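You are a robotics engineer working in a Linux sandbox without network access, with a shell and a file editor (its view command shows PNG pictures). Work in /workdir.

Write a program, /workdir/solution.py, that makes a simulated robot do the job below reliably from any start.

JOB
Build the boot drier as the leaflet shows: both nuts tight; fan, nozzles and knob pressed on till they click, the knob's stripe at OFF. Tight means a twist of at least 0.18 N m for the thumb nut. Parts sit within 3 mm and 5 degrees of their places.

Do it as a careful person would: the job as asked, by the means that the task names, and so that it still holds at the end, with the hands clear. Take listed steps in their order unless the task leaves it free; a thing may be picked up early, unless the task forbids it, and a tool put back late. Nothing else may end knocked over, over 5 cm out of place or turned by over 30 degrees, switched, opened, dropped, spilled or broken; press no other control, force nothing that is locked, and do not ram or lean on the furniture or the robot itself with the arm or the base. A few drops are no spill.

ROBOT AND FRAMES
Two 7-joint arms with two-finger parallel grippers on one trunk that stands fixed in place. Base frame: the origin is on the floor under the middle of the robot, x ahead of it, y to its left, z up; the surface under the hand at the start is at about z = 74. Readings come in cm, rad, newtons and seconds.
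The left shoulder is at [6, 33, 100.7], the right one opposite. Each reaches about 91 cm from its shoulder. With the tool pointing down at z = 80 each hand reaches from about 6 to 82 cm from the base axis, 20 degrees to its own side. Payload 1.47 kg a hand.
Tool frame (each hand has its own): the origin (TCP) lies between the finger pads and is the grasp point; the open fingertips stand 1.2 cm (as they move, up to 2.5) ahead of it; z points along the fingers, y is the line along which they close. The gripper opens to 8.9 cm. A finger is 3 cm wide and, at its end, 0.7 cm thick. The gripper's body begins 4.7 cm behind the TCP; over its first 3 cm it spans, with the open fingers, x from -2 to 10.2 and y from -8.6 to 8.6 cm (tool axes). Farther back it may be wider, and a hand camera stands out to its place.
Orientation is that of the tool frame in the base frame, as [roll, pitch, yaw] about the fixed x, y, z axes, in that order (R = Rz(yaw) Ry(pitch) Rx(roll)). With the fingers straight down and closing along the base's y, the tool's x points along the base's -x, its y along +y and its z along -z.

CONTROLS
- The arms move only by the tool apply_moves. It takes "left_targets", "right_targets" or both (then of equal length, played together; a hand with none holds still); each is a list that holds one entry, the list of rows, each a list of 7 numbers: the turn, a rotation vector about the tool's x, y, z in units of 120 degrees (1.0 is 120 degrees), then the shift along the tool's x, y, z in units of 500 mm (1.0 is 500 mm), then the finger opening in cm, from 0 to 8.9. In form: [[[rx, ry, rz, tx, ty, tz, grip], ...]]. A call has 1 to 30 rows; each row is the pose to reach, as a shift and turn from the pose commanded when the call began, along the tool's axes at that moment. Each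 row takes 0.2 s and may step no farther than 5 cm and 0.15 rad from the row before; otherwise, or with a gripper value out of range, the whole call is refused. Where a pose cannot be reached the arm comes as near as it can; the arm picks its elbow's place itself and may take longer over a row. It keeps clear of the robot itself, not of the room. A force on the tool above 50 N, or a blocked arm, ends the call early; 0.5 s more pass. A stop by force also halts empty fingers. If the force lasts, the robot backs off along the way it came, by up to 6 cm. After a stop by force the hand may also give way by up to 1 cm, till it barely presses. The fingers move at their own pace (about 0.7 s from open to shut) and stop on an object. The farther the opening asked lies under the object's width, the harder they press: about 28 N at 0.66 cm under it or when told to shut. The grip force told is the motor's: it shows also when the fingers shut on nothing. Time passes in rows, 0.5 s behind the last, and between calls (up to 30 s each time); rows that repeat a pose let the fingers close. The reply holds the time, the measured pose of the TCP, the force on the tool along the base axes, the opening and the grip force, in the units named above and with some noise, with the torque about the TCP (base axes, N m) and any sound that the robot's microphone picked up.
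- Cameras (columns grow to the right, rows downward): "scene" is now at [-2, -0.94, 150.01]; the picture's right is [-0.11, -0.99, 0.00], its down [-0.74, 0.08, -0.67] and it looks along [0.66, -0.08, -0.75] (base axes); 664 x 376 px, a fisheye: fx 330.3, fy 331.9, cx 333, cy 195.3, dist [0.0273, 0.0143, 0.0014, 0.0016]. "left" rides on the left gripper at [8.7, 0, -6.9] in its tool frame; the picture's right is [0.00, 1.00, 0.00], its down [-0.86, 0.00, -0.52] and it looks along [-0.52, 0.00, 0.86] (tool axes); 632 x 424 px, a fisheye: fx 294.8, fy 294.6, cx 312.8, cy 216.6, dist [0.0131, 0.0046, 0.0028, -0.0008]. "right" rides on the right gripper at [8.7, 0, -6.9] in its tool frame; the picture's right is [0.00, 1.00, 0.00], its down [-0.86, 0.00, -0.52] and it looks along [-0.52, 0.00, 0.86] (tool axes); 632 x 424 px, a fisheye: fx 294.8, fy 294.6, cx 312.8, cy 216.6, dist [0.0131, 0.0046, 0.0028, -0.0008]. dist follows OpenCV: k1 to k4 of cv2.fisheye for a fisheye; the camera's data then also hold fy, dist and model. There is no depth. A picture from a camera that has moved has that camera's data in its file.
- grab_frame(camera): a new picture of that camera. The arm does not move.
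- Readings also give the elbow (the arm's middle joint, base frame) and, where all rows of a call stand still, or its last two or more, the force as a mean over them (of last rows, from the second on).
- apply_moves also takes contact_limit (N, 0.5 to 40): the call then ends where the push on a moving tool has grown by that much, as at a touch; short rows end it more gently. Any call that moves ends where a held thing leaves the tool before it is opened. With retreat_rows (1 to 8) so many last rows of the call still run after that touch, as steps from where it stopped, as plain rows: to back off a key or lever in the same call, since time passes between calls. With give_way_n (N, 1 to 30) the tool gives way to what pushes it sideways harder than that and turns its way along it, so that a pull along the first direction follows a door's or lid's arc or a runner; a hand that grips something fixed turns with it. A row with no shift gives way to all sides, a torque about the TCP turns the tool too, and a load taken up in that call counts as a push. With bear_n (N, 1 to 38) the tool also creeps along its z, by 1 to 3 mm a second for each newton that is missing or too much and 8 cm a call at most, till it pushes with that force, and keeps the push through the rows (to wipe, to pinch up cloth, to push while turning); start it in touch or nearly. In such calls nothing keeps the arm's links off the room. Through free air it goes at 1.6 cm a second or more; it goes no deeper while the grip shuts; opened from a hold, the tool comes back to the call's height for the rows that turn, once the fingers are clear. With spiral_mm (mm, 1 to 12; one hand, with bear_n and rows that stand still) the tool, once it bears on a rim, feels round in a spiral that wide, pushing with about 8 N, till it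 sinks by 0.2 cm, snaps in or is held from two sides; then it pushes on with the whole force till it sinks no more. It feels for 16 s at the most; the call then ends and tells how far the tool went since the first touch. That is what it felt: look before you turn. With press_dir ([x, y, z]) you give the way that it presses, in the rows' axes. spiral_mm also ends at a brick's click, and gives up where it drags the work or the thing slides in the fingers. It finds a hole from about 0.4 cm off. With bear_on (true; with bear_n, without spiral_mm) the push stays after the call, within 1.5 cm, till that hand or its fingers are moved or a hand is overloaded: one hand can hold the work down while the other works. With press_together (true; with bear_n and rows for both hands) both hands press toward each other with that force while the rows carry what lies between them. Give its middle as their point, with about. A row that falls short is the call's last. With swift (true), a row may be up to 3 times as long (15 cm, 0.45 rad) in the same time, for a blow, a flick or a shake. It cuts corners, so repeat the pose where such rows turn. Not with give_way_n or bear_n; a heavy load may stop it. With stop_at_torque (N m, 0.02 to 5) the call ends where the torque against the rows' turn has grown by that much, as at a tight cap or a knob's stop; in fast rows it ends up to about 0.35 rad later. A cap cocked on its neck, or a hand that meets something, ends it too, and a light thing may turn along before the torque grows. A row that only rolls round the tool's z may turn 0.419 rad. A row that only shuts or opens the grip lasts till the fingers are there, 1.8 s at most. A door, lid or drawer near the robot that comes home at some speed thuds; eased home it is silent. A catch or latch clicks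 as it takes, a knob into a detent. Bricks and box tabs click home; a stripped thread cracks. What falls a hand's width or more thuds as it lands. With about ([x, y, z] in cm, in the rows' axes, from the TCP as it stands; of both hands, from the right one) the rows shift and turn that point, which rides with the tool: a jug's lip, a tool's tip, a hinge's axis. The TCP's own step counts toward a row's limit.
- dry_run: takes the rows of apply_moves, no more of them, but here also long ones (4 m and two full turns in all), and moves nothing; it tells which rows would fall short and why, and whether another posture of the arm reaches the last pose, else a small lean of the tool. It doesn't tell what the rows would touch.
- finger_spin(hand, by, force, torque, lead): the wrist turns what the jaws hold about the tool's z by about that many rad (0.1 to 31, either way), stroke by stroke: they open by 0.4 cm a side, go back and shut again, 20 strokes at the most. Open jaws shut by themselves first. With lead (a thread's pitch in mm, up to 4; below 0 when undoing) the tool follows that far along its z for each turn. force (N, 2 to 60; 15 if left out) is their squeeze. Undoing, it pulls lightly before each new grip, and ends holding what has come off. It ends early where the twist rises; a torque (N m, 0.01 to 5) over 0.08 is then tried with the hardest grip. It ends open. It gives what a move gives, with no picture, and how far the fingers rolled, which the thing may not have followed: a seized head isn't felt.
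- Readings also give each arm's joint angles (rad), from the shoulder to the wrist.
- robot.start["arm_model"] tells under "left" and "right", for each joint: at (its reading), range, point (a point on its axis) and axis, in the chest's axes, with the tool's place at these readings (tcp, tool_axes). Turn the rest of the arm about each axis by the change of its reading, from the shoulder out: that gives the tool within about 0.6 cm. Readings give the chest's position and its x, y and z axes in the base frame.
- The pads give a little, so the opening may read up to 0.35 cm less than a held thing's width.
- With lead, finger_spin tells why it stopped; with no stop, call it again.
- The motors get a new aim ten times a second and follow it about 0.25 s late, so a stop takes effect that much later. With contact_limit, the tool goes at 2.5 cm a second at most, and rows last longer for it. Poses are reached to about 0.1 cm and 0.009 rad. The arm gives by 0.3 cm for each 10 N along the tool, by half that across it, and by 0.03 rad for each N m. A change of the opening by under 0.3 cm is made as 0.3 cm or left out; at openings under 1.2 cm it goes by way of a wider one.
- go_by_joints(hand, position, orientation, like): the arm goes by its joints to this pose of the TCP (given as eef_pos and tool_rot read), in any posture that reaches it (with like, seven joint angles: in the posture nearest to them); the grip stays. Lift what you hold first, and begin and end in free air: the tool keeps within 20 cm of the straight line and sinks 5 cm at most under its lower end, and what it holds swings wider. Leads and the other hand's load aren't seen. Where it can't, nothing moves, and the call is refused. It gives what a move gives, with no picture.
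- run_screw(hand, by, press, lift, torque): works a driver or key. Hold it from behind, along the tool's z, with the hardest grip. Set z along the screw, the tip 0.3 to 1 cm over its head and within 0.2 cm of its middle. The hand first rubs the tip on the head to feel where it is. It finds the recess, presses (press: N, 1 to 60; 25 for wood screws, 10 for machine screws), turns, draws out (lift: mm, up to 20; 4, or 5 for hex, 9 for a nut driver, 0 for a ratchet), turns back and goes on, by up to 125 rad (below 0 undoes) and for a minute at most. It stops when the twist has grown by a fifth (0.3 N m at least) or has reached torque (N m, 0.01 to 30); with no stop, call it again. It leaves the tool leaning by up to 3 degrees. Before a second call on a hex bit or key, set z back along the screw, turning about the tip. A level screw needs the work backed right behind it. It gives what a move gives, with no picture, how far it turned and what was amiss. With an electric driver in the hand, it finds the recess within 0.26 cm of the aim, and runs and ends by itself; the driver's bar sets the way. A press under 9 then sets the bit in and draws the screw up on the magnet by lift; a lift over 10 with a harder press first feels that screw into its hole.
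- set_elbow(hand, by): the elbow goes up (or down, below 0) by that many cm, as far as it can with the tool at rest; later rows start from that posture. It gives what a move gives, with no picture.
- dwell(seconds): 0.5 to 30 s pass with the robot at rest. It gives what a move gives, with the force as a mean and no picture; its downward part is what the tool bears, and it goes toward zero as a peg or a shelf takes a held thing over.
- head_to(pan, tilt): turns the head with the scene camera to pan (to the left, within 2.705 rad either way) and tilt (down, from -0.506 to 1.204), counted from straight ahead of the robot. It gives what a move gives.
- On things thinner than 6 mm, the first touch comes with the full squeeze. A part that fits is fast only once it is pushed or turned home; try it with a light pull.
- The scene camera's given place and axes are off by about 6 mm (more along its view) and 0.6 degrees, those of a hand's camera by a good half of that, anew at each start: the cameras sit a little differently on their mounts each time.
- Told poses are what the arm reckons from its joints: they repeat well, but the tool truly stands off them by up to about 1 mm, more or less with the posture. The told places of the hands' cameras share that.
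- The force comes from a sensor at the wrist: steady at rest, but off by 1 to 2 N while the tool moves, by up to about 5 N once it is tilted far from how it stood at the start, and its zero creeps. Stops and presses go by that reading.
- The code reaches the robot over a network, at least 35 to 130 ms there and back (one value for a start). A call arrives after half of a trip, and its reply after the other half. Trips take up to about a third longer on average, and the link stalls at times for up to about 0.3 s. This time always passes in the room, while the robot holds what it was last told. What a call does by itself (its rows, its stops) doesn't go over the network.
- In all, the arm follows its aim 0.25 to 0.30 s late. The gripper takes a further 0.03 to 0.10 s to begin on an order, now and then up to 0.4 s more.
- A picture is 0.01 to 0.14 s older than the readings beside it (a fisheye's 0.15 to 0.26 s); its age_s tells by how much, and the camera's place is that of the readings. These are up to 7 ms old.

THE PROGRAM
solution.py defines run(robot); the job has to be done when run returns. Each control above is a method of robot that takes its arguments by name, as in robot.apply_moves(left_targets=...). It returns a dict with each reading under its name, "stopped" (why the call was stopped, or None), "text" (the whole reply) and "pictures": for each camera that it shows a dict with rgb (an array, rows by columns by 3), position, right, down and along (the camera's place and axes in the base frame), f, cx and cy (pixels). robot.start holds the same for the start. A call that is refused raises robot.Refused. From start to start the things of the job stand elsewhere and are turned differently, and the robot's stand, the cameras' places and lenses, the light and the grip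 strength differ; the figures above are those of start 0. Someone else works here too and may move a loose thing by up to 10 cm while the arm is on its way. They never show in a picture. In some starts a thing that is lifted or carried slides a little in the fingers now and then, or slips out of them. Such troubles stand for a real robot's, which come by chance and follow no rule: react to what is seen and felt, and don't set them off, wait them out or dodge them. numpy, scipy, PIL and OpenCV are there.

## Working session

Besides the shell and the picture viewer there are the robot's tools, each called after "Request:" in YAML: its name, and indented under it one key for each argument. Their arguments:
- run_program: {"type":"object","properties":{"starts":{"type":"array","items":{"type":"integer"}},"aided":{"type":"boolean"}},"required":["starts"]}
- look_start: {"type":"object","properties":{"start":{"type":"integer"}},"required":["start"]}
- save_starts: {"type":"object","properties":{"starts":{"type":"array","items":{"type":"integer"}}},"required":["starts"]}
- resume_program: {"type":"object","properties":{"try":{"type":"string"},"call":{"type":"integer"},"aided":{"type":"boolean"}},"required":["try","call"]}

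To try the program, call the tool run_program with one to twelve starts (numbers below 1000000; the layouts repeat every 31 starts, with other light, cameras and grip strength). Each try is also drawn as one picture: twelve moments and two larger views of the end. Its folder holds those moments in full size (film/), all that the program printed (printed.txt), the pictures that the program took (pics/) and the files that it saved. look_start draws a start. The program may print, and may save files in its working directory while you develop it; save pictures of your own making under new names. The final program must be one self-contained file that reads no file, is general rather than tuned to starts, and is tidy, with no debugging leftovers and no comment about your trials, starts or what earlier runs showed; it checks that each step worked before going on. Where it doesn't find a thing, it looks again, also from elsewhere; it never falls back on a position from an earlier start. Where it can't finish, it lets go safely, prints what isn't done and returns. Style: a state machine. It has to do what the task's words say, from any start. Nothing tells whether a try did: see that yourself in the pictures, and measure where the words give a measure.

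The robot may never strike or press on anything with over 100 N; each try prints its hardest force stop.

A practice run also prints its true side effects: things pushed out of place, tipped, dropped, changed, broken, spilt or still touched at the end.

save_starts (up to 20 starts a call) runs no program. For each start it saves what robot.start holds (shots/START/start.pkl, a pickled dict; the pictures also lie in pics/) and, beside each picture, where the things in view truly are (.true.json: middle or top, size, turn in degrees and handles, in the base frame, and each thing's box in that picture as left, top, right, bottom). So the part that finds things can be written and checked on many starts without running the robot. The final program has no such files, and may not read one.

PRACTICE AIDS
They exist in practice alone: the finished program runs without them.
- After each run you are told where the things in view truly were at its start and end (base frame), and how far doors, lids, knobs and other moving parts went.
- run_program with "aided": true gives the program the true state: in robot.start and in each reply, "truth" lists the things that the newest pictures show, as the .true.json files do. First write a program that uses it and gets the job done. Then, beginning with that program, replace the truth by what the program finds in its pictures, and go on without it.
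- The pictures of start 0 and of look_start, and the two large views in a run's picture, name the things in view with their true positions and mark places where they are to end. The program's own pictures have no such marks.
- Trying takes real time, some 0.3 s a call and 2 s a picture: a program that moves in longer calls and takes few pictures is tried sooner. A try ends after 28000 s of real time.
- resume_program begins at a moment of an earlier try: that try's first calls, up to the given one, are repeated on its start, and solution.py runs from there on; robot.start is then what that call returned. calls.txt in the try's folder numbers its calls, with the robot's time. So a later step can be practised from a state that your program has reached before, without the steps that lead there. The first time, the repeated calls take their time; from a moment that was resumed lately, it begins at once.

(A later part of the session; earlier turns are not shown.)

```bash
cd /workdir && cat src/80_job*
```

```text
# ---------------------------------------------------------------- the state machine

TIGHT = 0.25  # the twist that the nuts get, in N m
CLOSE = (6, 4, 3, 2, 1.5, 1, 0.7)  # the widths for fitting a thing in a close view
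MOST_STATES, MOST_SURVEYS, MOST_SNAGS = 600, 12, 20


class Job:
    """Each state is a method that returns the next state."""

    def __init__(self, robot):
        self.arms, self.site = [Arm(robot, hand) for hand in HANDS], Site()
        self.planner = Planner(self.arms, self.site)
        self.arm, self.move, self.part, self.goal = self.arms[0], None, None, None
        self.inspected, self.in_the_way, self.blamed = set(), [], set()
        self.stale, self.slid = True, False
        self.surveys = self.snags = self.tries = 0

    # ------------------------------------------------------------ deciding and looking

    def choose(self):
        """Goes on with the leaflet's next step, or with what has to come before it."""
        site, seats = self.site, self.site.next_seats()
        if not (seats or self.stale) or self.surveys > MOST_SURVEYS or self.snags > MOST_SNAGS:
            return self.finish
        if self.stale:
            return self.survey
        parts = self.in_the_way[:1] or [part for part in site.loose if part.kind == seats[0].kind]
        if not (parts or any(seat.filled for seat in seats)):
            return self.survey
        if not self.in_the_way and not self.slid and any(seat.kind == "nut" and not seat.done for seat in site.seats):
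            self.slid, self.move = True, self.planner.slide()
            return self.pick if self.move else self.choose
        if not self.in_the_way and any(seat.filled for seat in seats):
            return self.tighten
        self.part = next((part for part in parts if part not in self.inspected), None)
        if self.part:
            return self.inspect
        if self.in_the_way:
            self.move = self.planner.set_aside(self.in_the_way.pop(0))
            return self.pick if self.move else self.choose
        self.move = self.planner.build_in(parts, seats)
        if not self.move:
            return self.blame(parts + seats)
        return self.sight if self.move.seat and self.move.seat.kind == "cover" else self.pick

    def survey(self):
        """Looks over the table with both hand cameras, from other places each time, and takes stock."""
        site, views = self.site, []
        for arm in self.arms:
            arm.set_grip(WIDE)
            shots = []
            for tool in self.planner.lookouts(arm, self.surveys):
                self.travel(arm, tool)
                shots.append(arm.shot())
            arm.camera = arm.camera or calibrate(shots)
            views += [View(*shot, *arm.camera) for shot in shots]
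        self.surveys += 1
        self.stale, self.slid = not site.take_stock(views), False
        due = {seat.kind for seat in site.next_seats()}
        self.in_the_way = [part for part in site.loose if part.kind not in due and site.gap(part, site.drier()) < 1.5]
        return self.choose

    def inspect(self):
        """Looks closely at a part from two sides to see exactly where and how it lies."""
        arm, tools = self.planner.viewpoints(self.part)
        arm.set_grip(WIDE)
        views, before = [], self.part.middle
        for tool in tools:
            self.travel(arm, tool)
            views.append(arm.look())
        self.stale = not self.site.find_again(self.part, views)
        if np.linalg.norm(self.part.middle - before) < 3:
            self.inspected.add(self.part)
        return self.choose

    def sight(self):
        """Takes the base's bearings from above, since the cover will hide it from the hand that carries it."""
        move, base = self.move, self.site.base
        place = base.pose.inverse() @ move.goal
        move.arm.set_grip(WIDE)
        self.travel(move.arm, (move.goal @ move.hold.tool).backed(BACK))
        self.refit_base(move.arm.look(), self.site.things(base))
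        self.move = move._replace(goal=base.pose @ place)
        return self.pick

    # ------------------------------------------------------------ moving a part

    def pick(self):
        """Checks from right above that the part is still there, takes it and lifts it."""
        arm, part, hold = self.move.arm, self.move.part, self.move.hold.tool
        arm.set_grip(self.move.hold.opening)
        self.travel(arm, (self.move.start @ hold).backed(BACK))
        seen = part.at(self.move.start)
        if not self.confirm(arm.look(), seen, self.site.things(part)):
            self.inspected.discard(part)
            self.planner.shunned.append(arm.aim.backed(-BACK))
            self.stale, self.snags = part is self.site.base, self.snags + 1
            return self.choose
        arm.move(seen.pose @ hold, contact_limit=6)
        arm.set_grip(0)
        if not self.holding():
            raise Snag(f"the fingers missed the {part.kind}")
        arm.part, arm.load, self.tries = part, part.at(arm.pose.inverse() @ seen.pose), 0
        if part is self.site.base:
            arm.move(arm.aim.shifted(self.move.goal.p - self.move.start.p), 0.6, contact_limit=20)
            return self.release
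        arm.move(arm.aim.shifted(3 * UP), 1.0, contact_limit=15)
        return self.carry

    def carry(self):
        """Brings the part to just above where it goes, lining it up by what the camera sees of both."""
        arm, seat, self.goal = self.arm, self.move.seat, self.move.goal
        entry, place = LEAFLET[seat.kind].entry if seat else 0.8, self.site.base.pose.inverse() @ self.goal
        self.travel(arm, self.tool_at(entry + 2.5))
        for gap in (entry + 0.8, entry + 0.2) if seat else (entry,):
            if not self.holding():
                raise Snag(f"the {arm.part.kind} slipped out")
            view = arm.look()
            held = self.refit_load(view)
            if seat and seat.kind != "cover":
                self.goal = self.refit_seat(view, held, place)
            if angle_between(held.pose.z, self.goal.z) > 0.45 or not self.planner.fits(self.tool_at(0), self.move):
                raise Snag(f"the {arm.part.kind} has slid too far in the fingers")
            arm.move(self.tool_at(gap), contact_limit=6)
        return self.insert if seat else self.set_down

    def insert(self):
        """Lowers the part till it touches, feels for the way in if it stands on a rim, and presses it home."""
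        arm, step = self.arm, LEAFLET[self.move.seat.kind]
        arm.clicked, before = False, np.inf
        arm.try_move(self.tool_at(-0.3), 0.15, contact_limit=step.touch)
        while self.holding() and not arm.clicked and 0.35 < self.height() < before - 0.3:
            before = self.height()
            arm.press(step.push, 2, spiral_mm=3.5)
        for force in (27, 32, 37):
            if step.clicks and self.holding() and not arm.clicked and self.height() < 0.6:
                arm.press(force)
        if self.holding() and (arm.clicked if step.clicks else self.height() < 0.35):
            self.site.fill(self.move.seat, arm.part)
            return self.release
        self.tries += 1
        arm.move(self.tool_at(step.entry + 2.5), 1.0, contact_limit=15)
        if self.tries > 2:
            raise Snag(f"the {arm.part.kind} doesn't go in")
        self.move = self.move._replace(goal=self.goal)
        return self.carry

    def set_down(self):
        self.arm.try_move(self.tool_at(-0.15), 0.15, contact_limit=3)
        if self.height() > 0.5 and self.snags < MOST_SNAGS / 2:
            raise Snag(f"something is in the way under the {self.arm.part.kind}")
        return self.release

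    def drag(self):
        """Draws a part that the fingers can't get round into the open, with their shut tips on its top."""
        arm, tool, shift = self.planner.drag(self.part)
        arm.set_grip(0)
        self.travel(arm, tool.backed(3))
        if not arm.try_move(tool.shifted(-UP), 0.3, contact_limit=2):
            arm.try_move(arm.aim.shifted(shift), 0.4, bear_n=4, press_dir=(-arm.aim.R[2]).tolist())
        arm.move(arm.pose.backed(3), 1.5)
        self.inspected.discard(self.part)
        self.blamed.clear()
        self.snags += 1
        return self.choose

    def release(self):
        arm, part = self.arm, self.arm.part
        part.pose, arm.part, arm.load = arm.pose @ arm.load.pose, None, None
        self.inspected.discard(part)
        arm.set_grip(self.move.hold.opening)
        arm.move(arm.aim.backed(BACK), 1.5)
        return self.verify if self.move.seat else self.choose

    def verify(self):
        """Sees whether the part sits in its place; after the last one the whole drier is to be looked over."""
        seat = self.move.seat
        if seat.kind == "cover":
            self.refit_base(self.arm.look(), self.site.things(self.site.base))
        elif self.seen_height(seat) > LEAFLET[seat.kind].rest + 0.6 and not self.arm.clicked:
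            seat.filled = seat.done = False
            raise Snag(f"the {seat.kind} isn't in its place")
        self.stale = not self.site.next_seats()
        return self.choose

    def tighten(self):
        """Runs down the nut that was put on its stud, till it is tight."""
        seat = next(seat for seat in self.site.next_seats() if seat.filled)
        cost, arm, tool = self.planner.spin(seat.pose.shifted(LEAFLET["nut"].rest * UP), self.site.things(seat))
        if cost == np.inf:
            return self.blame([seat])
        arm.set_grip(NUT + PLAY)
        self.travel(arm, tool.backed(3))
        height = self.seen_height(seat)
        if not -0.25 < height < 1.1:
            seat.filled = False
            raise Snag("the nut doesn't stand on its stud")
        arm.move(Pose(seat.pose.p + (height + NUT_GRIP) * UP, tool.R), contact_limit=5)
        for _ in range(3):
            tight = arm.spin(20, TIGHT)
            if arm.reply["stopped"]:
                break
        arm.move(arm.aim.backed(4), 1.5)
        left = self.seen_height(seat)
        seat.done, seat.filled = tight and left < 0.3, left < max(0.3, height - 0.15)
        if not seat.done:
            raise Snag("the nut isn't tight")
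        return self.choose

    # ------------------------------------------------------------ when it goes wrong, and the end

    def recover(self):
        """Gets the hand clear, puts down what it holds and has the table looked over again."""
        arm, self.stale = self.arm, True
        self.snags += 1
        self.planner.shunned.append(arm.aim)
        if self.snags > MOST_SNAGS:
            return self.finish
        if arm.load and self.holding() and arm.part is not self.site.base:
            arm.try_move(arm.pose.shifted(2 * UP), 1.0, contact_limit=15)
            self.move = self.planner.put_down(self.move, arm.load)
            return self.carry
        self.let_go(arm)
        return self.choose

    def finish(self):
        """Lets go of what is held, rests both arms and tells what isn't done."""
        self.snags = MOST_SNAGS + 1
        if self.arm.load:
            self.arm.try_move(self.arm.pose.shifted(-30 * UP), contact_limit=3)
            self.let_go(self.arm)
        left = collections.Counter(seat.kind for seat in self.site.seats if not seat.done)
        print("Not done: " + ", ".join(f"{n} x {kind}" for kind, n in left.items()) if left else "The boot drier is built.")
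        self.rest_arms()

    # ------------------------------------------------------------ what the states share

    def blame(self, wanted):
        """Where things can't be got at, has one of them or a part near them set aside, or at last one dragged free."""
        gaps = {part: self.site.gap(part, wanted) for part in self.site.loose if part not in self.blamed}
        nearest, self.part = min(gaps, key=gaps.get, default=None), wanted[0]
        if nearest and gaps[nearest] < 7:
            self.blamed.add(nearest)
            self.in_the_way.append(nearest)
            return self.choose
        if self.part in self.site.loose:
            return self.drag
        raise Snag(f"there is no way to get at the {self.part.kind}")

    def rest_arms(self, but=None):
        for arm in self.arms:
            if arm is not but and not arm.resting:
                self.go(arm, arm.rest)
                arm.resting = True

    def travel(self, arm, goal):
        self.rest_arms(arm)
        self.go(arm, goal)

    def go(self, arm, goal):
        """Takes the shortest free way to the goal."""
        self.arm, arm.resting = arm, False
        leave, stops = self.planner.way(arm, goal)
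        if np.linalg.norm(leave.p - arm.pose.p) > 0.5:
            arm.move(leave)
        for pose, posture in stops:
            arm.jump(pose, posture)
        if np.linalg.norm(goal.p - arm.aim.p) > 0.5:
            arm.move(goal, contact_limit=8)

    def let_go(self, arm):
        arm.part = arm.load = None
        arm.set_grip(min(arm.opening + PLAY, WIDE) if arm.grip == 0 else arm.grip)
        arm.try_move(arm.pose.backed(3), 1.0, contact_limit=10)

    def holding(self):
        return abs(self.arm.opening - self.move.hold.width) < min(0.45, 0.6 * self.move.hold.width)

    def tool_at(self, gap):
        """The tool pose that has the held part so high above its goal."""
        return self.goal.shifted(gap * UP) @ self.arm.load.pose.inverse()

    def height(self):
        return (self.arm.pose @ self.arm.load.pose).p[2] - self.goal.p[2]

    def confirm(self, view, thing, others):
        """Refines the pose of a thing at rest; tells whether the view shows it there."""
        tilt, tries = 0.02 / thing.shape.radius, [thing.at(thing.pose), thing.at(thing.pose)]
        supports = [fit([view], seen, [0.25, 0.25, 0.02, tilt, tilt, 8 * tilt], others, widths)
                    for seen, widths in zip(tries, (CLOSE[2:], CLOSE))]
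        seen = tries[supports[1] > supports[0] + 0.05]
        if max(supports) < 0.33 or np.linalg.norm(seen.middle - thing.middle) > 1:
            return False
        thing.pose = seen.pose
        return True

    def refit_base(self, view, others):
        base = self.site.base
        settle(base)
        in_sight = view.shows(base.pose.out(base.shape.edges(base.pose.into(view.camera.p))[0]), others).sum() > 60
        if in_sight and not self.confirm(view, base, others):
            raise Snag("the base isn't where it was")

    def refit_load(self, view):
        """Finds how the part lies in the fingers, where it may have slid or swung; returns it as the view has it."""
        load, axes = self.arm.load, view.tool.R
        held, pinch = load.at(view.tool @ load.pose), Pose((0, 0, tip_ahead(self.move.hold.width) - 0.7))
        doubt = 0.27 if load.kind == "nozzle" and not self.tries else 0.05  # a nozzle's outline fits in many ways
        best = max(0.33, fit([view], held, [0.08, 0.04, 0.08, 0.003, 0.01, 0.003], (), CLOSE[1:], axes) + doubt)
        for lying in [load] + [flipped(load)] * (load.kind == "nut"):
            before = view.tool @ lying.pose
            for x, z, swing in CHANCE.normal(size=(30, 3)) * np.tile([(0.6, 0.6, 0), (0.6, 0.6, 0.2)], (15, 1)):
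                slid = load.at(view.tool @ pinch @ Pose((x, 0, z), turn([0, swing, 0])) @ pinch.inverse() @ lying.pose)
                support = fit([view], slid, [0.5, 0.04, 0.5, 0.003, 0.2 if swing else 0.01, 0.003], (), CLOSE, axes)
                support -= 0.03 * np.linalg.norm(slid.pose.p - before.p) + 0.12 * np.linalg.norm(slid.pose.R - before.R)
                best, held = (support, slid) if support > best else (best, held)
        if held.kind == "knob":
            turn_to_stripe([view], held)
        load.pose = view.tool.inverse() @ held.pose
        return held

    def refit_seat(self, view, held, place):
        """The goal for the held part by what the view shows of the base and, for a nozzle, of its tube."""
        site, part = self.site, self.arm.part
        self.refit_base(view, [held] + site.things(site.base, part))
        goal = site.base.pose @ place
        if part.kind == "nozzle":
            tube = min([seat for seat in site.seats if seat.kind in LENGTH], key=lambda seat: seat.distance(goal.p))
            seen = tube.at(tube.pose)
            fit([view], seen, [0.15, 0.15, 0.01, 0.002, 0.002, 0.001], [held] + site.things(tube, part), CLOSE[1:])
            goal = goal.shifted(seen.pose.out(tube.pose.into(goal.p)) - goal.p)
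        return goal

    def seen_height(self, seat):
        """How high above its place a new picture shows the part of a seat; endless if it doesn't show it."""
        view, site = self.arm.look(), self.site
        self.refit_base(view, site.things(site.base))
        tries = [seat.at(seat.pose.shifted(height * UP)) for height in (0, 0.4, 0.8, 1.4)]
        slack = [0.06, 0.06, 0.3, 0.003, 0.003, 0.003]
        supports = np.array([fit([view], seen, slack, site.things(seat), CLOSE[2:]) for seen in tries])
        heights = np.array([seen.pose.p[2] for seen in tries]) - seat.pose.p[2]
        return heights[np.argmax(supports - 0.1 * np.abs(heights))] if supports.max() > 0.25 else np.inf


def run(robot):
    cv2.setNumThreads(1)
    job = Job(robot)
    state = job.choose
    for count in itertools.count():
        try:
            state = job.finish() if count > MOST_STATES else state()
        except (Snag, robot.Refused) as snag:
            print(f"Snag in {state.__name__}: {snag}")
            state = None if state == job.finish or count > MOST_STATES else job.recover
        if state is None:
            return
```

```bash
cd /workdir && cat src/70_arm* src/65_plan*
```

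```text
GIVE = np.array([0.015, 0.015, 0.03])  # how far the tool gives along its axes for each newton


class Snag(Exception):
    """Something didn't go as planned."""


class Arm:
    """One arm with its gripper and its camera."""

    def __init__(self, robot, hand):
        self.robot, self.hand, self.side, self.reply = robot, hand, 1 if hand == "left" else -1, robot.start
        self.kinematics = Kinematics(self.reply["arm_model"][hand], self.reply["chest position"], self.reply["chest axes"])
        self.rest, self.resting = Pose((38, 46 * self.side, TABLE + 36), leaning_tool(0, 0)), False
        self.aim, self.grip, self.camera, self.clicked = self.pose, WIDE, None, False
        self.part = self.load = None  # the part in the hand, and the same in the tool's frame

    @property
    def pose(self):
        return Pose(self.reply[self.hand + "_eef_pos"],
                    Rotation.from_euler("xyz", self.reply[self.hand + "_tool_rot"]).as_matrix())

    @property
    def joints(self):
        return np.array(self.reply[self.hand + "_joint angles"])

    @property
    def opening(self):
        return self.reply[self.hand + "_gripper_width"]

    def play(self, rows, goal, **options):
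        """Runs rows of turns and shifts that end at the goal; tells whether nothing stopped them."""
        rows = np.c_[np.divide(rows, [2 * np.pi / 3] * 3 + [50] * 3), np.full(len(rows), self.grip)]
        self.reply = self.robot.apply_moves(**{self.hand + "_targets": [rows.tolist()]}, **options)
        self.aim = self.pose if self.reply["stopped"] else goal
        self.clicked |= any(sound in str(self.reply.get("heard")) for sound in ("snap", "click"))
        return not self.reply["stopped"]

    def try_move(self, goal, step=3.0, **options):
        way = self.aim.inverse() @ goal
        spin = turn_vector(way.R)
        n = min(28, 1 + int(max(np.linalg.norm(way.p) / step, np.linalg.norm(spin) / 0.13)))
        return self.play(np.outer(np.r_[1:n + 1, n] / n, np.r_[spin, way.p]), goal, **options)

    def move(self, goal, step=3.0, **options):
        """Moves the tool straight to the goal; a second try makes up for an aim that a push has left astray."""
        if self.try_move(goal, step, **options) and np.linalg.norm(self.pose.p - goal.p) > 0.2:
            self.aim = self.pose
            self.try_move(goal, step, **options)
        self.check_arrival(goal)

    def jump(self, goal, posture, splits=3):
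        """Goes to the goal by the joints; a way that the robot refuses is gone in halves, the shortest ones straight."""
        angles = Rotation.from_matrix(goal.R.copy()).as_euler("xyz")
        try:
            self.reply = self.robot.go_by_joints(hand=self.hand, position=goal.p.tolist(), orientation=angles.tolist(),
                                                 like=posture.tolist())
            self.aim = self.pose if self.reply["stopped"] else goal
        except self.robot.Refused:
            halfway = (self.joints + posture) / 2
            if splits:
                self.jump(self.kinematics.pose(halfway[None])[0], halfway, splits - 1)
                self.jump(goal, posture, splits - 1)
            else:
                self.try_move(goal)
        self.check_arrival(goal)

    def check_arrival(self, goal):
        if self.reply["stopped"]:
            raise Snag(f"the {self.hand} arm stopped: {self.reply['stopped']}")
        if np.linalg.norm(self.pose.p - goal.p) > 0.5 or np.linalg.norm(self.pose.R - goal.R) > 0.06:
            raise Snag(f"the {self.hand} arm fell short")

        if opening != self.grip:
            self.grip = opening
            self.play(np.zeros((1, 6)), self.aim)

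    def press(self, force, rows=10, **options):
        """Pushes straight down and takes the push back again."""
        if self.play(np.zeros((rows, 6)), self.aim, bear_n=force, press_dir=(-self.aim.R[2]).tolist(), **options):
            self.aim = self.pose @ Pose(-GIVE * (self.reply[self.hand + "_contact_force"] @ self.pose.R))
            self.try_move(self.pose)

    def spin(self, angle, torque):
        """Runs a nut down by about that angle; tells whether the twist reached the torque."""
        self.reply = self.robot.finger_spin(hand=self.hand, by=angle, force=15, torque=torque, lead=1.0)
        self.aim, self.grip = self.pose, self.opening
        return "torque asked" in str(self.reply["stopped"])

    def shot(self):
        return self.robot.grab_frame(camera=self.hand)["pictures"][self.hand], self.pose, self.opening

    def look(self):
        return View(*self.shot(), *self.camera)
# ---------------------------------------------------------------- planning

CAMERA, SIGHT = np.array([8.7, 0, -6.9]), np.array([-0.517, 0, 0.856])  # a hand camera's place and line of sight
REGRASP = 5.0  # the cost of one more move of a part
MARGIN = 2.0  # the room that a move by joints leaves all round
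FOREARM = np.array([(0, -4), (0, 4), (7, -4), (7, 4), (14, 0), (21, 0)])  # points back from the wrist and across it

# The arm takes the part, seen as its twin at start, by the hold and brings it to the goal, which may be a seat.
Move = collections.namedtuple("Move", "arm part start goal seat hold")


def leaning_tool(yaw, pitch):
    """Tool axes with the camera on the side that yaw points to and the fingers swung toward it by pitch."""
    return level(0 * UP, yaw + np.pi).R @ DOWN @ turn([0, pitch, 0])


class Stand:
    """A part at a pose, with the cost and the best twin pose of each hold there for each arm."""

    def __init__(self, planner, part, thing, holds, against=0.0, seat=None):
        self.part, self.against, self.seat = part, against, seat
        pose, twins = thing.pose, twins_of(part.kind)
        if len(twins) > 4 and abs(pose.z[2]) < 0.99:
            pose = pose @ level(0 * UP, np.arctan2(pose.R[2, 1], pose.R[2, 0]))
        self.poses, things, costs = pose @ twins, planner.site.things(part), []
        for k in range(0, len(holds), 1500 // len(twins)):
            some = holds[k:k + 1500 // len(twins)]
            tools = (self.poses[None] @ joined([hold.tool for hold in some])[:, None]).flat()
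            balls = np.repeat([gripper_balls(hold.opening) for hold in some], len(twins), 0)
            costs.append(planner.rate(tools, balls, things, BACK, 7).reshape(len(HANDS), -1, len(twins)))
        costs = np.concatenate(costs, 1) + (np.inf if planner.site.overhung(thing, part) else 0)
        self.twin, self.cost = costs.argmin(2).ravel(), (costs.min(2) + [hold.cost / 2 for hold in holds]).ravel()


class Planner:
    """Chooses holds, moves, places to look from and ways through the air that the arms can reach and that hit nothing."""

    def __init__(self, arms, site):
        self.arms, self.site, self.shunned = arms, site, []

    def room(self, tools, balls, things):
        return self.site.room(tools.out(balls[..., :3]), things) - balls[..., 3]

    def fits(self, tool, move):
        """Whether the fingers can let go of the move's part at that tool pose."""
        return self.room(tool, gripper_balls(move.hold.opening), self.site.things(move.part)).min() > -0.25

    def limb_room(self, arm, postures, things, slack=0.0):
        """The forearm's room; with so much slack also that from the trunk and from where the other arm rests."""
        tcp, _, joints, axes = arm.kinematics.forward(postures)
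        forearm = joints[:, 5:6] + FOREARM @ np.stack([unit(joints[:, 3] - joints[:, 5]), axes[:, 5]], 1)
        limb = np.stack([forearm[:, -1], joints[:, 5], tcp], 1)
        own = np.minimum(np.hypot(limb[..., 0], limb[..., 1]) - 22, 26 + arm.side * limb[..., 1])
        return np.minimum(self.site.room(forearm, things).min(1) - 6, own.min(1) + slack)

    def rate(self, tools, balls, things, back=0.0, lift=0.0):
        """The cost of tool poses for each arm, with the way back and the way up from them; endless if out of the question."""
        tilt = angle_between(tools.z, -UP)
        cost = np.where(tilt < 1.7, tilt + tilt ** 2 + 2 * np.maximum(-tools.R[:, 2, 0], 0), np.inf)
        for tool in self.shunned:
            cost += 4 * ((np.linalg.norm(tools.p - tool.p, axis=1) < 4) & ((tools.R * tool.R).sum((1, 2)) > 2.8))
        ways = [tools] + [tools.backed(back), tools.shifted(lift * UP)] * (back > 0)
        balls = np.broadcast_to(balls, (len(tools),) + balls.shape[-2:])
        for way, weight in zip(ways, (4, 1, 1)):
            some = cost < np.inf
            room = (self.room(way[some], balls[some], things) / (0.2 + 0.3 * balls[some, :, 3])).min(1, initial=9)
            cost[some] += np.where(room > 0, weight * np.exp(-np.abs(room)), np.inf)
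        costs, some = np.tile(cost, (len(self.arms), 1)), cost < np.inf
        for arm, cost in zip(self.arms, costs) if some.any() else ():
            first, strain = arm.kinematics.solve(tools[some])[0], 0
            for way in ways:
                postures, reached = arm.kinematics.track(first, way[some], 7 * (way is not tools))
                room = self.limb_room(arm, postures, things)
                here = arm.kinematics.strain(postures) + 3 * np.exp(-np.abs(room) / 3)
                strain = np.maximum(strain, np.where(reached & (room > 0), here, np.inf))
            cost[some] += strain
        return costs

    def first_move(self, holds, starts, spots, goals):
        """The cost of the best chain of up to three moves from a start by way of spots to a goal, and its first move."""
        ends = spots + goals
        table, against = np.array([end.cost for end in ends]), np.array([end.against for end in ends])
        onward = np.where(np.arange(len(ends)) < len(spots), np.inf, against)
        for _ in range(2):
            further = np.min(table + onward[:, None], 0)
            onward[:len(spots)] = (REGRASP + against + np.min(table + further, 1))[:len(spots)]
        total = np.array([start.cost for start in starts])[:, None] + table + onward[:, None]
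        s, e, k = np.unravel_index(total.argmin(), total.shape)
        start, end, (hand, hold) = starts[s], ends[e], divmod(k, len(holds))
        move = Move(self.arms[hand], start.part, start.poses[start.twin[k]], end.poses[end.twin[k]], end.seat, holds[hold])
        return total.min(), move if total.min() < np.inf else None

    def spots(self, part, holds, n):
        return [Stand(self, part, thing, holds, against) for thing, against in self.site.spots(part, n)]

    def build_in(self, parts, seats):
        """The next move that brings one of the parts to one of the seats, if need be by way of the table."""
        holds, above = holds_of(parts[0].kind), LEAFLET[parts[0].kind].rest * UP
        starts = [Stand(self, part, part, holds) for part in parts]
        nearest = min(parts, key=lambda part: self.site.gap(part, seats))
        goals = [Stand(self, nearest, seat.at(seat.pose.shifted(above)), holds, seat=seat) for seat in seats]
        cost, move = self.first_move(holds, starts, [], goals)
        easiest, spots = min(starts, key=lambda start: start.cost.min()), []
        for n, good_enough in ((5, 11), (12, 30)):
            if cost > good_enough and easiest.cost.min() < np.inf and min(goal.cost.min() for goal in goals) < np.inf:
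                spots += self.spots(easiest.part, holds, n)
                cost, move = min((cost, move), self.first_move(holds, [easiest], spots, goals), key=lambda m: m[0])
        return move

    def set_aside(self, part):
        """A move that takes the part to a free place, upright if it can be."""
        holds = holds_of(part.kind, cramped=True)
        cost = Stand(self, part, part, holds).cost.reshape(len(HANDS), -1).min(0)
        holds = [holds[k] for k in np.argsort(cost)[:80] if cost[k] < np.inf]
        spots = holds and self.spots(part, holds, 6)
        return self.first_move(holds, [Stand(self, part, part, holds)], [], spots)[1] if spots else None

    def put_down(self, move, load):
        """The move changed so that it ends on the table, for the part as it now lies in the hand."""
        holds = [move.hold._replace(tool=load.pose.inverse())]
        spots, hand = self.spots(move.part, holds, 25), self.arms.index(move.arm)
        best = min(spots, key=lambda spot: spot.cost[hand] + spot.against, default=None)
        goal = best.poses[best.twin[hand]] if best and best.cost[hand] < np.inf else move.start
        return move._replace(goal=goal, seat=None)

    def spin(self, nut, things):
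        """The cost, arm and tool pose for running down a nut: from straight above and with room all round."""
        tools = level(nut.p + NUT_GRIP * UP, circle(12)) @ Pose(R=DOWN)
        costs = self.rate(tools, gripper_balls(NUT + PLAY), things, 3, 3)
        hand, k = np.unravel_index(costs.argmin(), costs.shape)
        free = self.room(tools, gripper_balls(NUT + PLAY), things).min() > -0.3
        return costs.min() if free else np.inf, self.arms[hand], tools[k]

    def nuts_cost(self, base):
        return max(self.spin(base @ Pose((*at, DECK + LEAFLET["nut"].rest)), [])[0] for at in STUDS)

    def slide(self):
        """The shortest slide of the base that brings both studs within easy reach, if they aren't."""
        base, holds, options = self.site.base, holds_of(self.site.base.kind), []
        if self.nuts_cost(base.pose) < 3:
            return None
        others = self.site.things(*self.site.drier())
        for way, length in itertools.product(np.radians(np.arange(135, 226, 15)), (2, 3, 4, 4.6, 6, 8)):
            there = base.at(base.pose.shifted(length * np.array([np.cos(way), np.sin(way), 0])))
            if self.site.room(there.skin + 0.7 * UP, others).min() > 0.5:
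                options.append((self.nuts_cost(there.pose) + length / 3 + 3 * (length > 5), there))
        cost, there = min(options, key=lambda option: option[0], default=(np.inf, None))
        if cost < self.nuts_cost(base.pose):
            return self.first_move(holds, [Stand(self, base, base, holds)], [], [Stand(self, base, there, holds)])[1]
        return None

    def drag(self, part):
        """An arm, a tool pose with the shut fingertips on top of the part, and a shift that draws it into the open."""
        site, others = self.site, self.site.things(part)
        column = part.middle + np.outer(np.arange(8, -1, -0.1), UP)
        top = level(column[np.argmax(part.distance(column) < 0)], circle(12))
        touches = joined([hold.tool for x in (0, -0.9, 0.9) for hold in pinches(0, 0, (x, 0, 0), (0, 20), -0.3)])
        tools, balls = (top[:, None] @ touches).flat(), gripper_balls(0)

        def openness(shift):
            path = part.skin + UP + np.multiply.outer((0.3, 0.6, 1), shift)[:, None]
            gaps = [min([4] + [other.distance(skin).min() for other in others if other not in site.boards]) for skin in path]
            clear = site.room(path, others).min() > -0.2 and site.ground.read(site.ground.inland, part.middle + shift) > 3
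            return sum(gaps) + CHANCE.uniform() if clear else 0

        shifts = [(openness(shift), shift) for shift in 5 * level(0 * UP, circle(16)).R[:, 0]]
        for worth, shift in sorted(shifts, key=lambda option: -option[0]):
            costs = self.rate(tools, balls, others, 3, 3) + self.rate(tools.shifted(shift), balls, others, 3, 3)
            hand, k = np.unravel_index(costs.argmin(), costs.shape)
            if worth > 0 and costs.min() < np.inf:
                return self.arms[hand], tools[k], shift
        raise Snag(f"there is no way to get at the {part.kind}")

    def lookouts(self, arm, turn_number):
        """Tool poses from which the arm's camera sees its half of the table; others on each of three turns."""
        shift, pitch = (((0, 0), 0.44), ((-7, 9), 0.44), ((-2, -2), 0.2))[turn_number % 3]
        eyes = np.add([(45, 3), (68, 3), (70, 24), (45, 24), (68, 46), (45, 46)], shift)
        R = leaning_tool(0.6 * arm.side * np.arctan2(eyes[:, 1] - 33, eyes[:, 0] - 6), pitch)
        tools = Pose(np.c_[eyes * (1, arm.side), np.full(len(eyes), TABLE + 43)] - R @ CAMERA, R)
        return tools[arm.kinematics.solve(tools)[1]]

    def viewpoints(self, thing):
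        """An arm, and two tool poses from which its camera sees the thing close up from different sides."""
        others, near = self.site.things(thing), 19 + 0.8 * thing.shape.radius
        R = np.concatenate([leaning_tool(circle(12), pitch) for pitch in (-0.2, 0.15, 0.5)] * 2)
        distance = np.repeat([near, near + 9], len(R) // 2)
        eyes = thing.middle - distance[:, None] * (R @ SIGHT)
        tools, points = Pose(eyes - R @ CAMERA, R), CHANCE.choice(thing.skin, 30)
        hidden = [np.any([other.hides(points + 0.3 * UP, eye) for other in others], 0).mean() for eye in eyes]
        costs = self.rate(tools, gripper_balls(WIDE), self.site.things(), 2, 2) + 8 * np.array(hidden) + distance / 8
        costs += [[0.5 * arm.resting] for arm in self.arms]
        apart = angle_between((R @ SIGHT)[:, None], R @ SIGHT)
        twist = np.linalg.norm(R[:, None] - R, axis=(2, 3))
        pairs = costs[:, :, None] + costs[:, None] + 8 * np.maximum(0.9 - apart, 0) + 0.4 * twist
        hand, first, second = np.unravel_index(pairs.argmin(), pairs.shape)
        return self.arms[hand], tools[[first, second]]

    def exits(self, arm, tool, posture, balls, things):
        """The cost, pose and posture of each place in free air that a straight move leads to from a tool pose."""
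        inward, lengths, found = unit((arm.kinematics.points[0] - tool.p) * (1 - UP)), np.r_[0:9:2, 11:30:4], []
        for way in (UP, UP + 0.7 * inward):
            steps = tool.shifted(np.outer(lengths, way))
            postures, reached = arm.kinematics.track(np.tile(posture, (len(steps), 1)), steps, 15)
            room = np.minimum(self.room(steps, balls, things).min(1), self.limb_room(arm, postures, things, 3) + 1)
            easy = reached & (arm.kinematics.strain(postures) < np.inf) & (room > min(room[0], 0) - 0.2)
            passable = np.logical_and.accumulate(easy | (lengths == 0))
            brink = np.maximum(10 - self.site.ground.read(self.site.ground.inland, steps.p), 0) * bool(arm.load)
            found += [(lengths[k] * np.linalg.norm(way) + 8 * brink[k], steps[k], postures[k])
                      for k in np.flatnonzero(passable & (room > MARGIN)) if k or way is UP]
        return found

    def stops(self, arm, first, last, balls, things):
        """The postures at which a move by joints pauses so as to keep near to straight lines; None if it isn't free."""
        n = 12 * (1 + int(np.max(np.abs(last - first) * (70, 70, 50, 50, 30, 30, 14)) / 30))
        postures = np.linspace(first, last, n + 1)
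        tools = arm.kinematics.pose(postures)
        if min(self.limb_room(arm, postures, things, 3).min() + 1, self.room(tools, balls, things).min()) < MARGIN - 0.5:
            return None
        for pieces in (1, 2, 3, 4):
            marks = np.arange(0, n + 1, n // pieces)
            chords = np.transpose([np.interp(np.arange(n + 1), marks, column) for column in tools.p[marks].T])
            if np.linalg.norm(tools.p - chords, axis=1).max() < 15 and (tools.p - chords)[:, 2].min() > -4:
                break
        return [(tools[k], postures[k]) for k in marks[1:-1]]

    def way(self, arm, goal):
        """The shortest free way to a tool pose: a pose to move straight to, then poses and postures to go to by joints."""
        balls, things = gripper_balls(round(arm.opening, 1)), self.site.things(arm.part)
        if arm.load:
            skin = arm.load.pose.out(CHANCE.choice(arm.load.shape.points, 120))
            balls = np.vstack([balls, np.c_[skin, np.full(len(skin), 0.3)]])
        starts = self.exits(arm, arm.pose, arm.joints, balls, things)
        ends = self.exits(arm, goal, arm.kinematics.solve(goal.flat())[0][0], balls, things)
        pairs = sorted(itertools.product(starts, ends), key=lambda pair: pair[0][0] + 1.5 * pair[1][0])
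        for (_, leave, first), (_, enter, last) in pairs:
            stops = self.stops(arm, first, last, balls, things)
            if stops is not None:
                return leave, stops + [(enter, last)]
        rest = arm.kinematics.solve(arm.rest.flat())[0][0]
        for (_, leave, first), (_, enter, last) in pairs[::-10]:
            there, on = self.stops(arm, first, rest, balls, things), self.stops(arm, rest, last, balls, things)
            if there is not None and on is not None:
                return leave, there + [(arm.rest, rest)] + on + [(enter, last)]
        self.shunned.append(goal)
        raise Snag(f"the {arm.hand} arm finds no free way")
```

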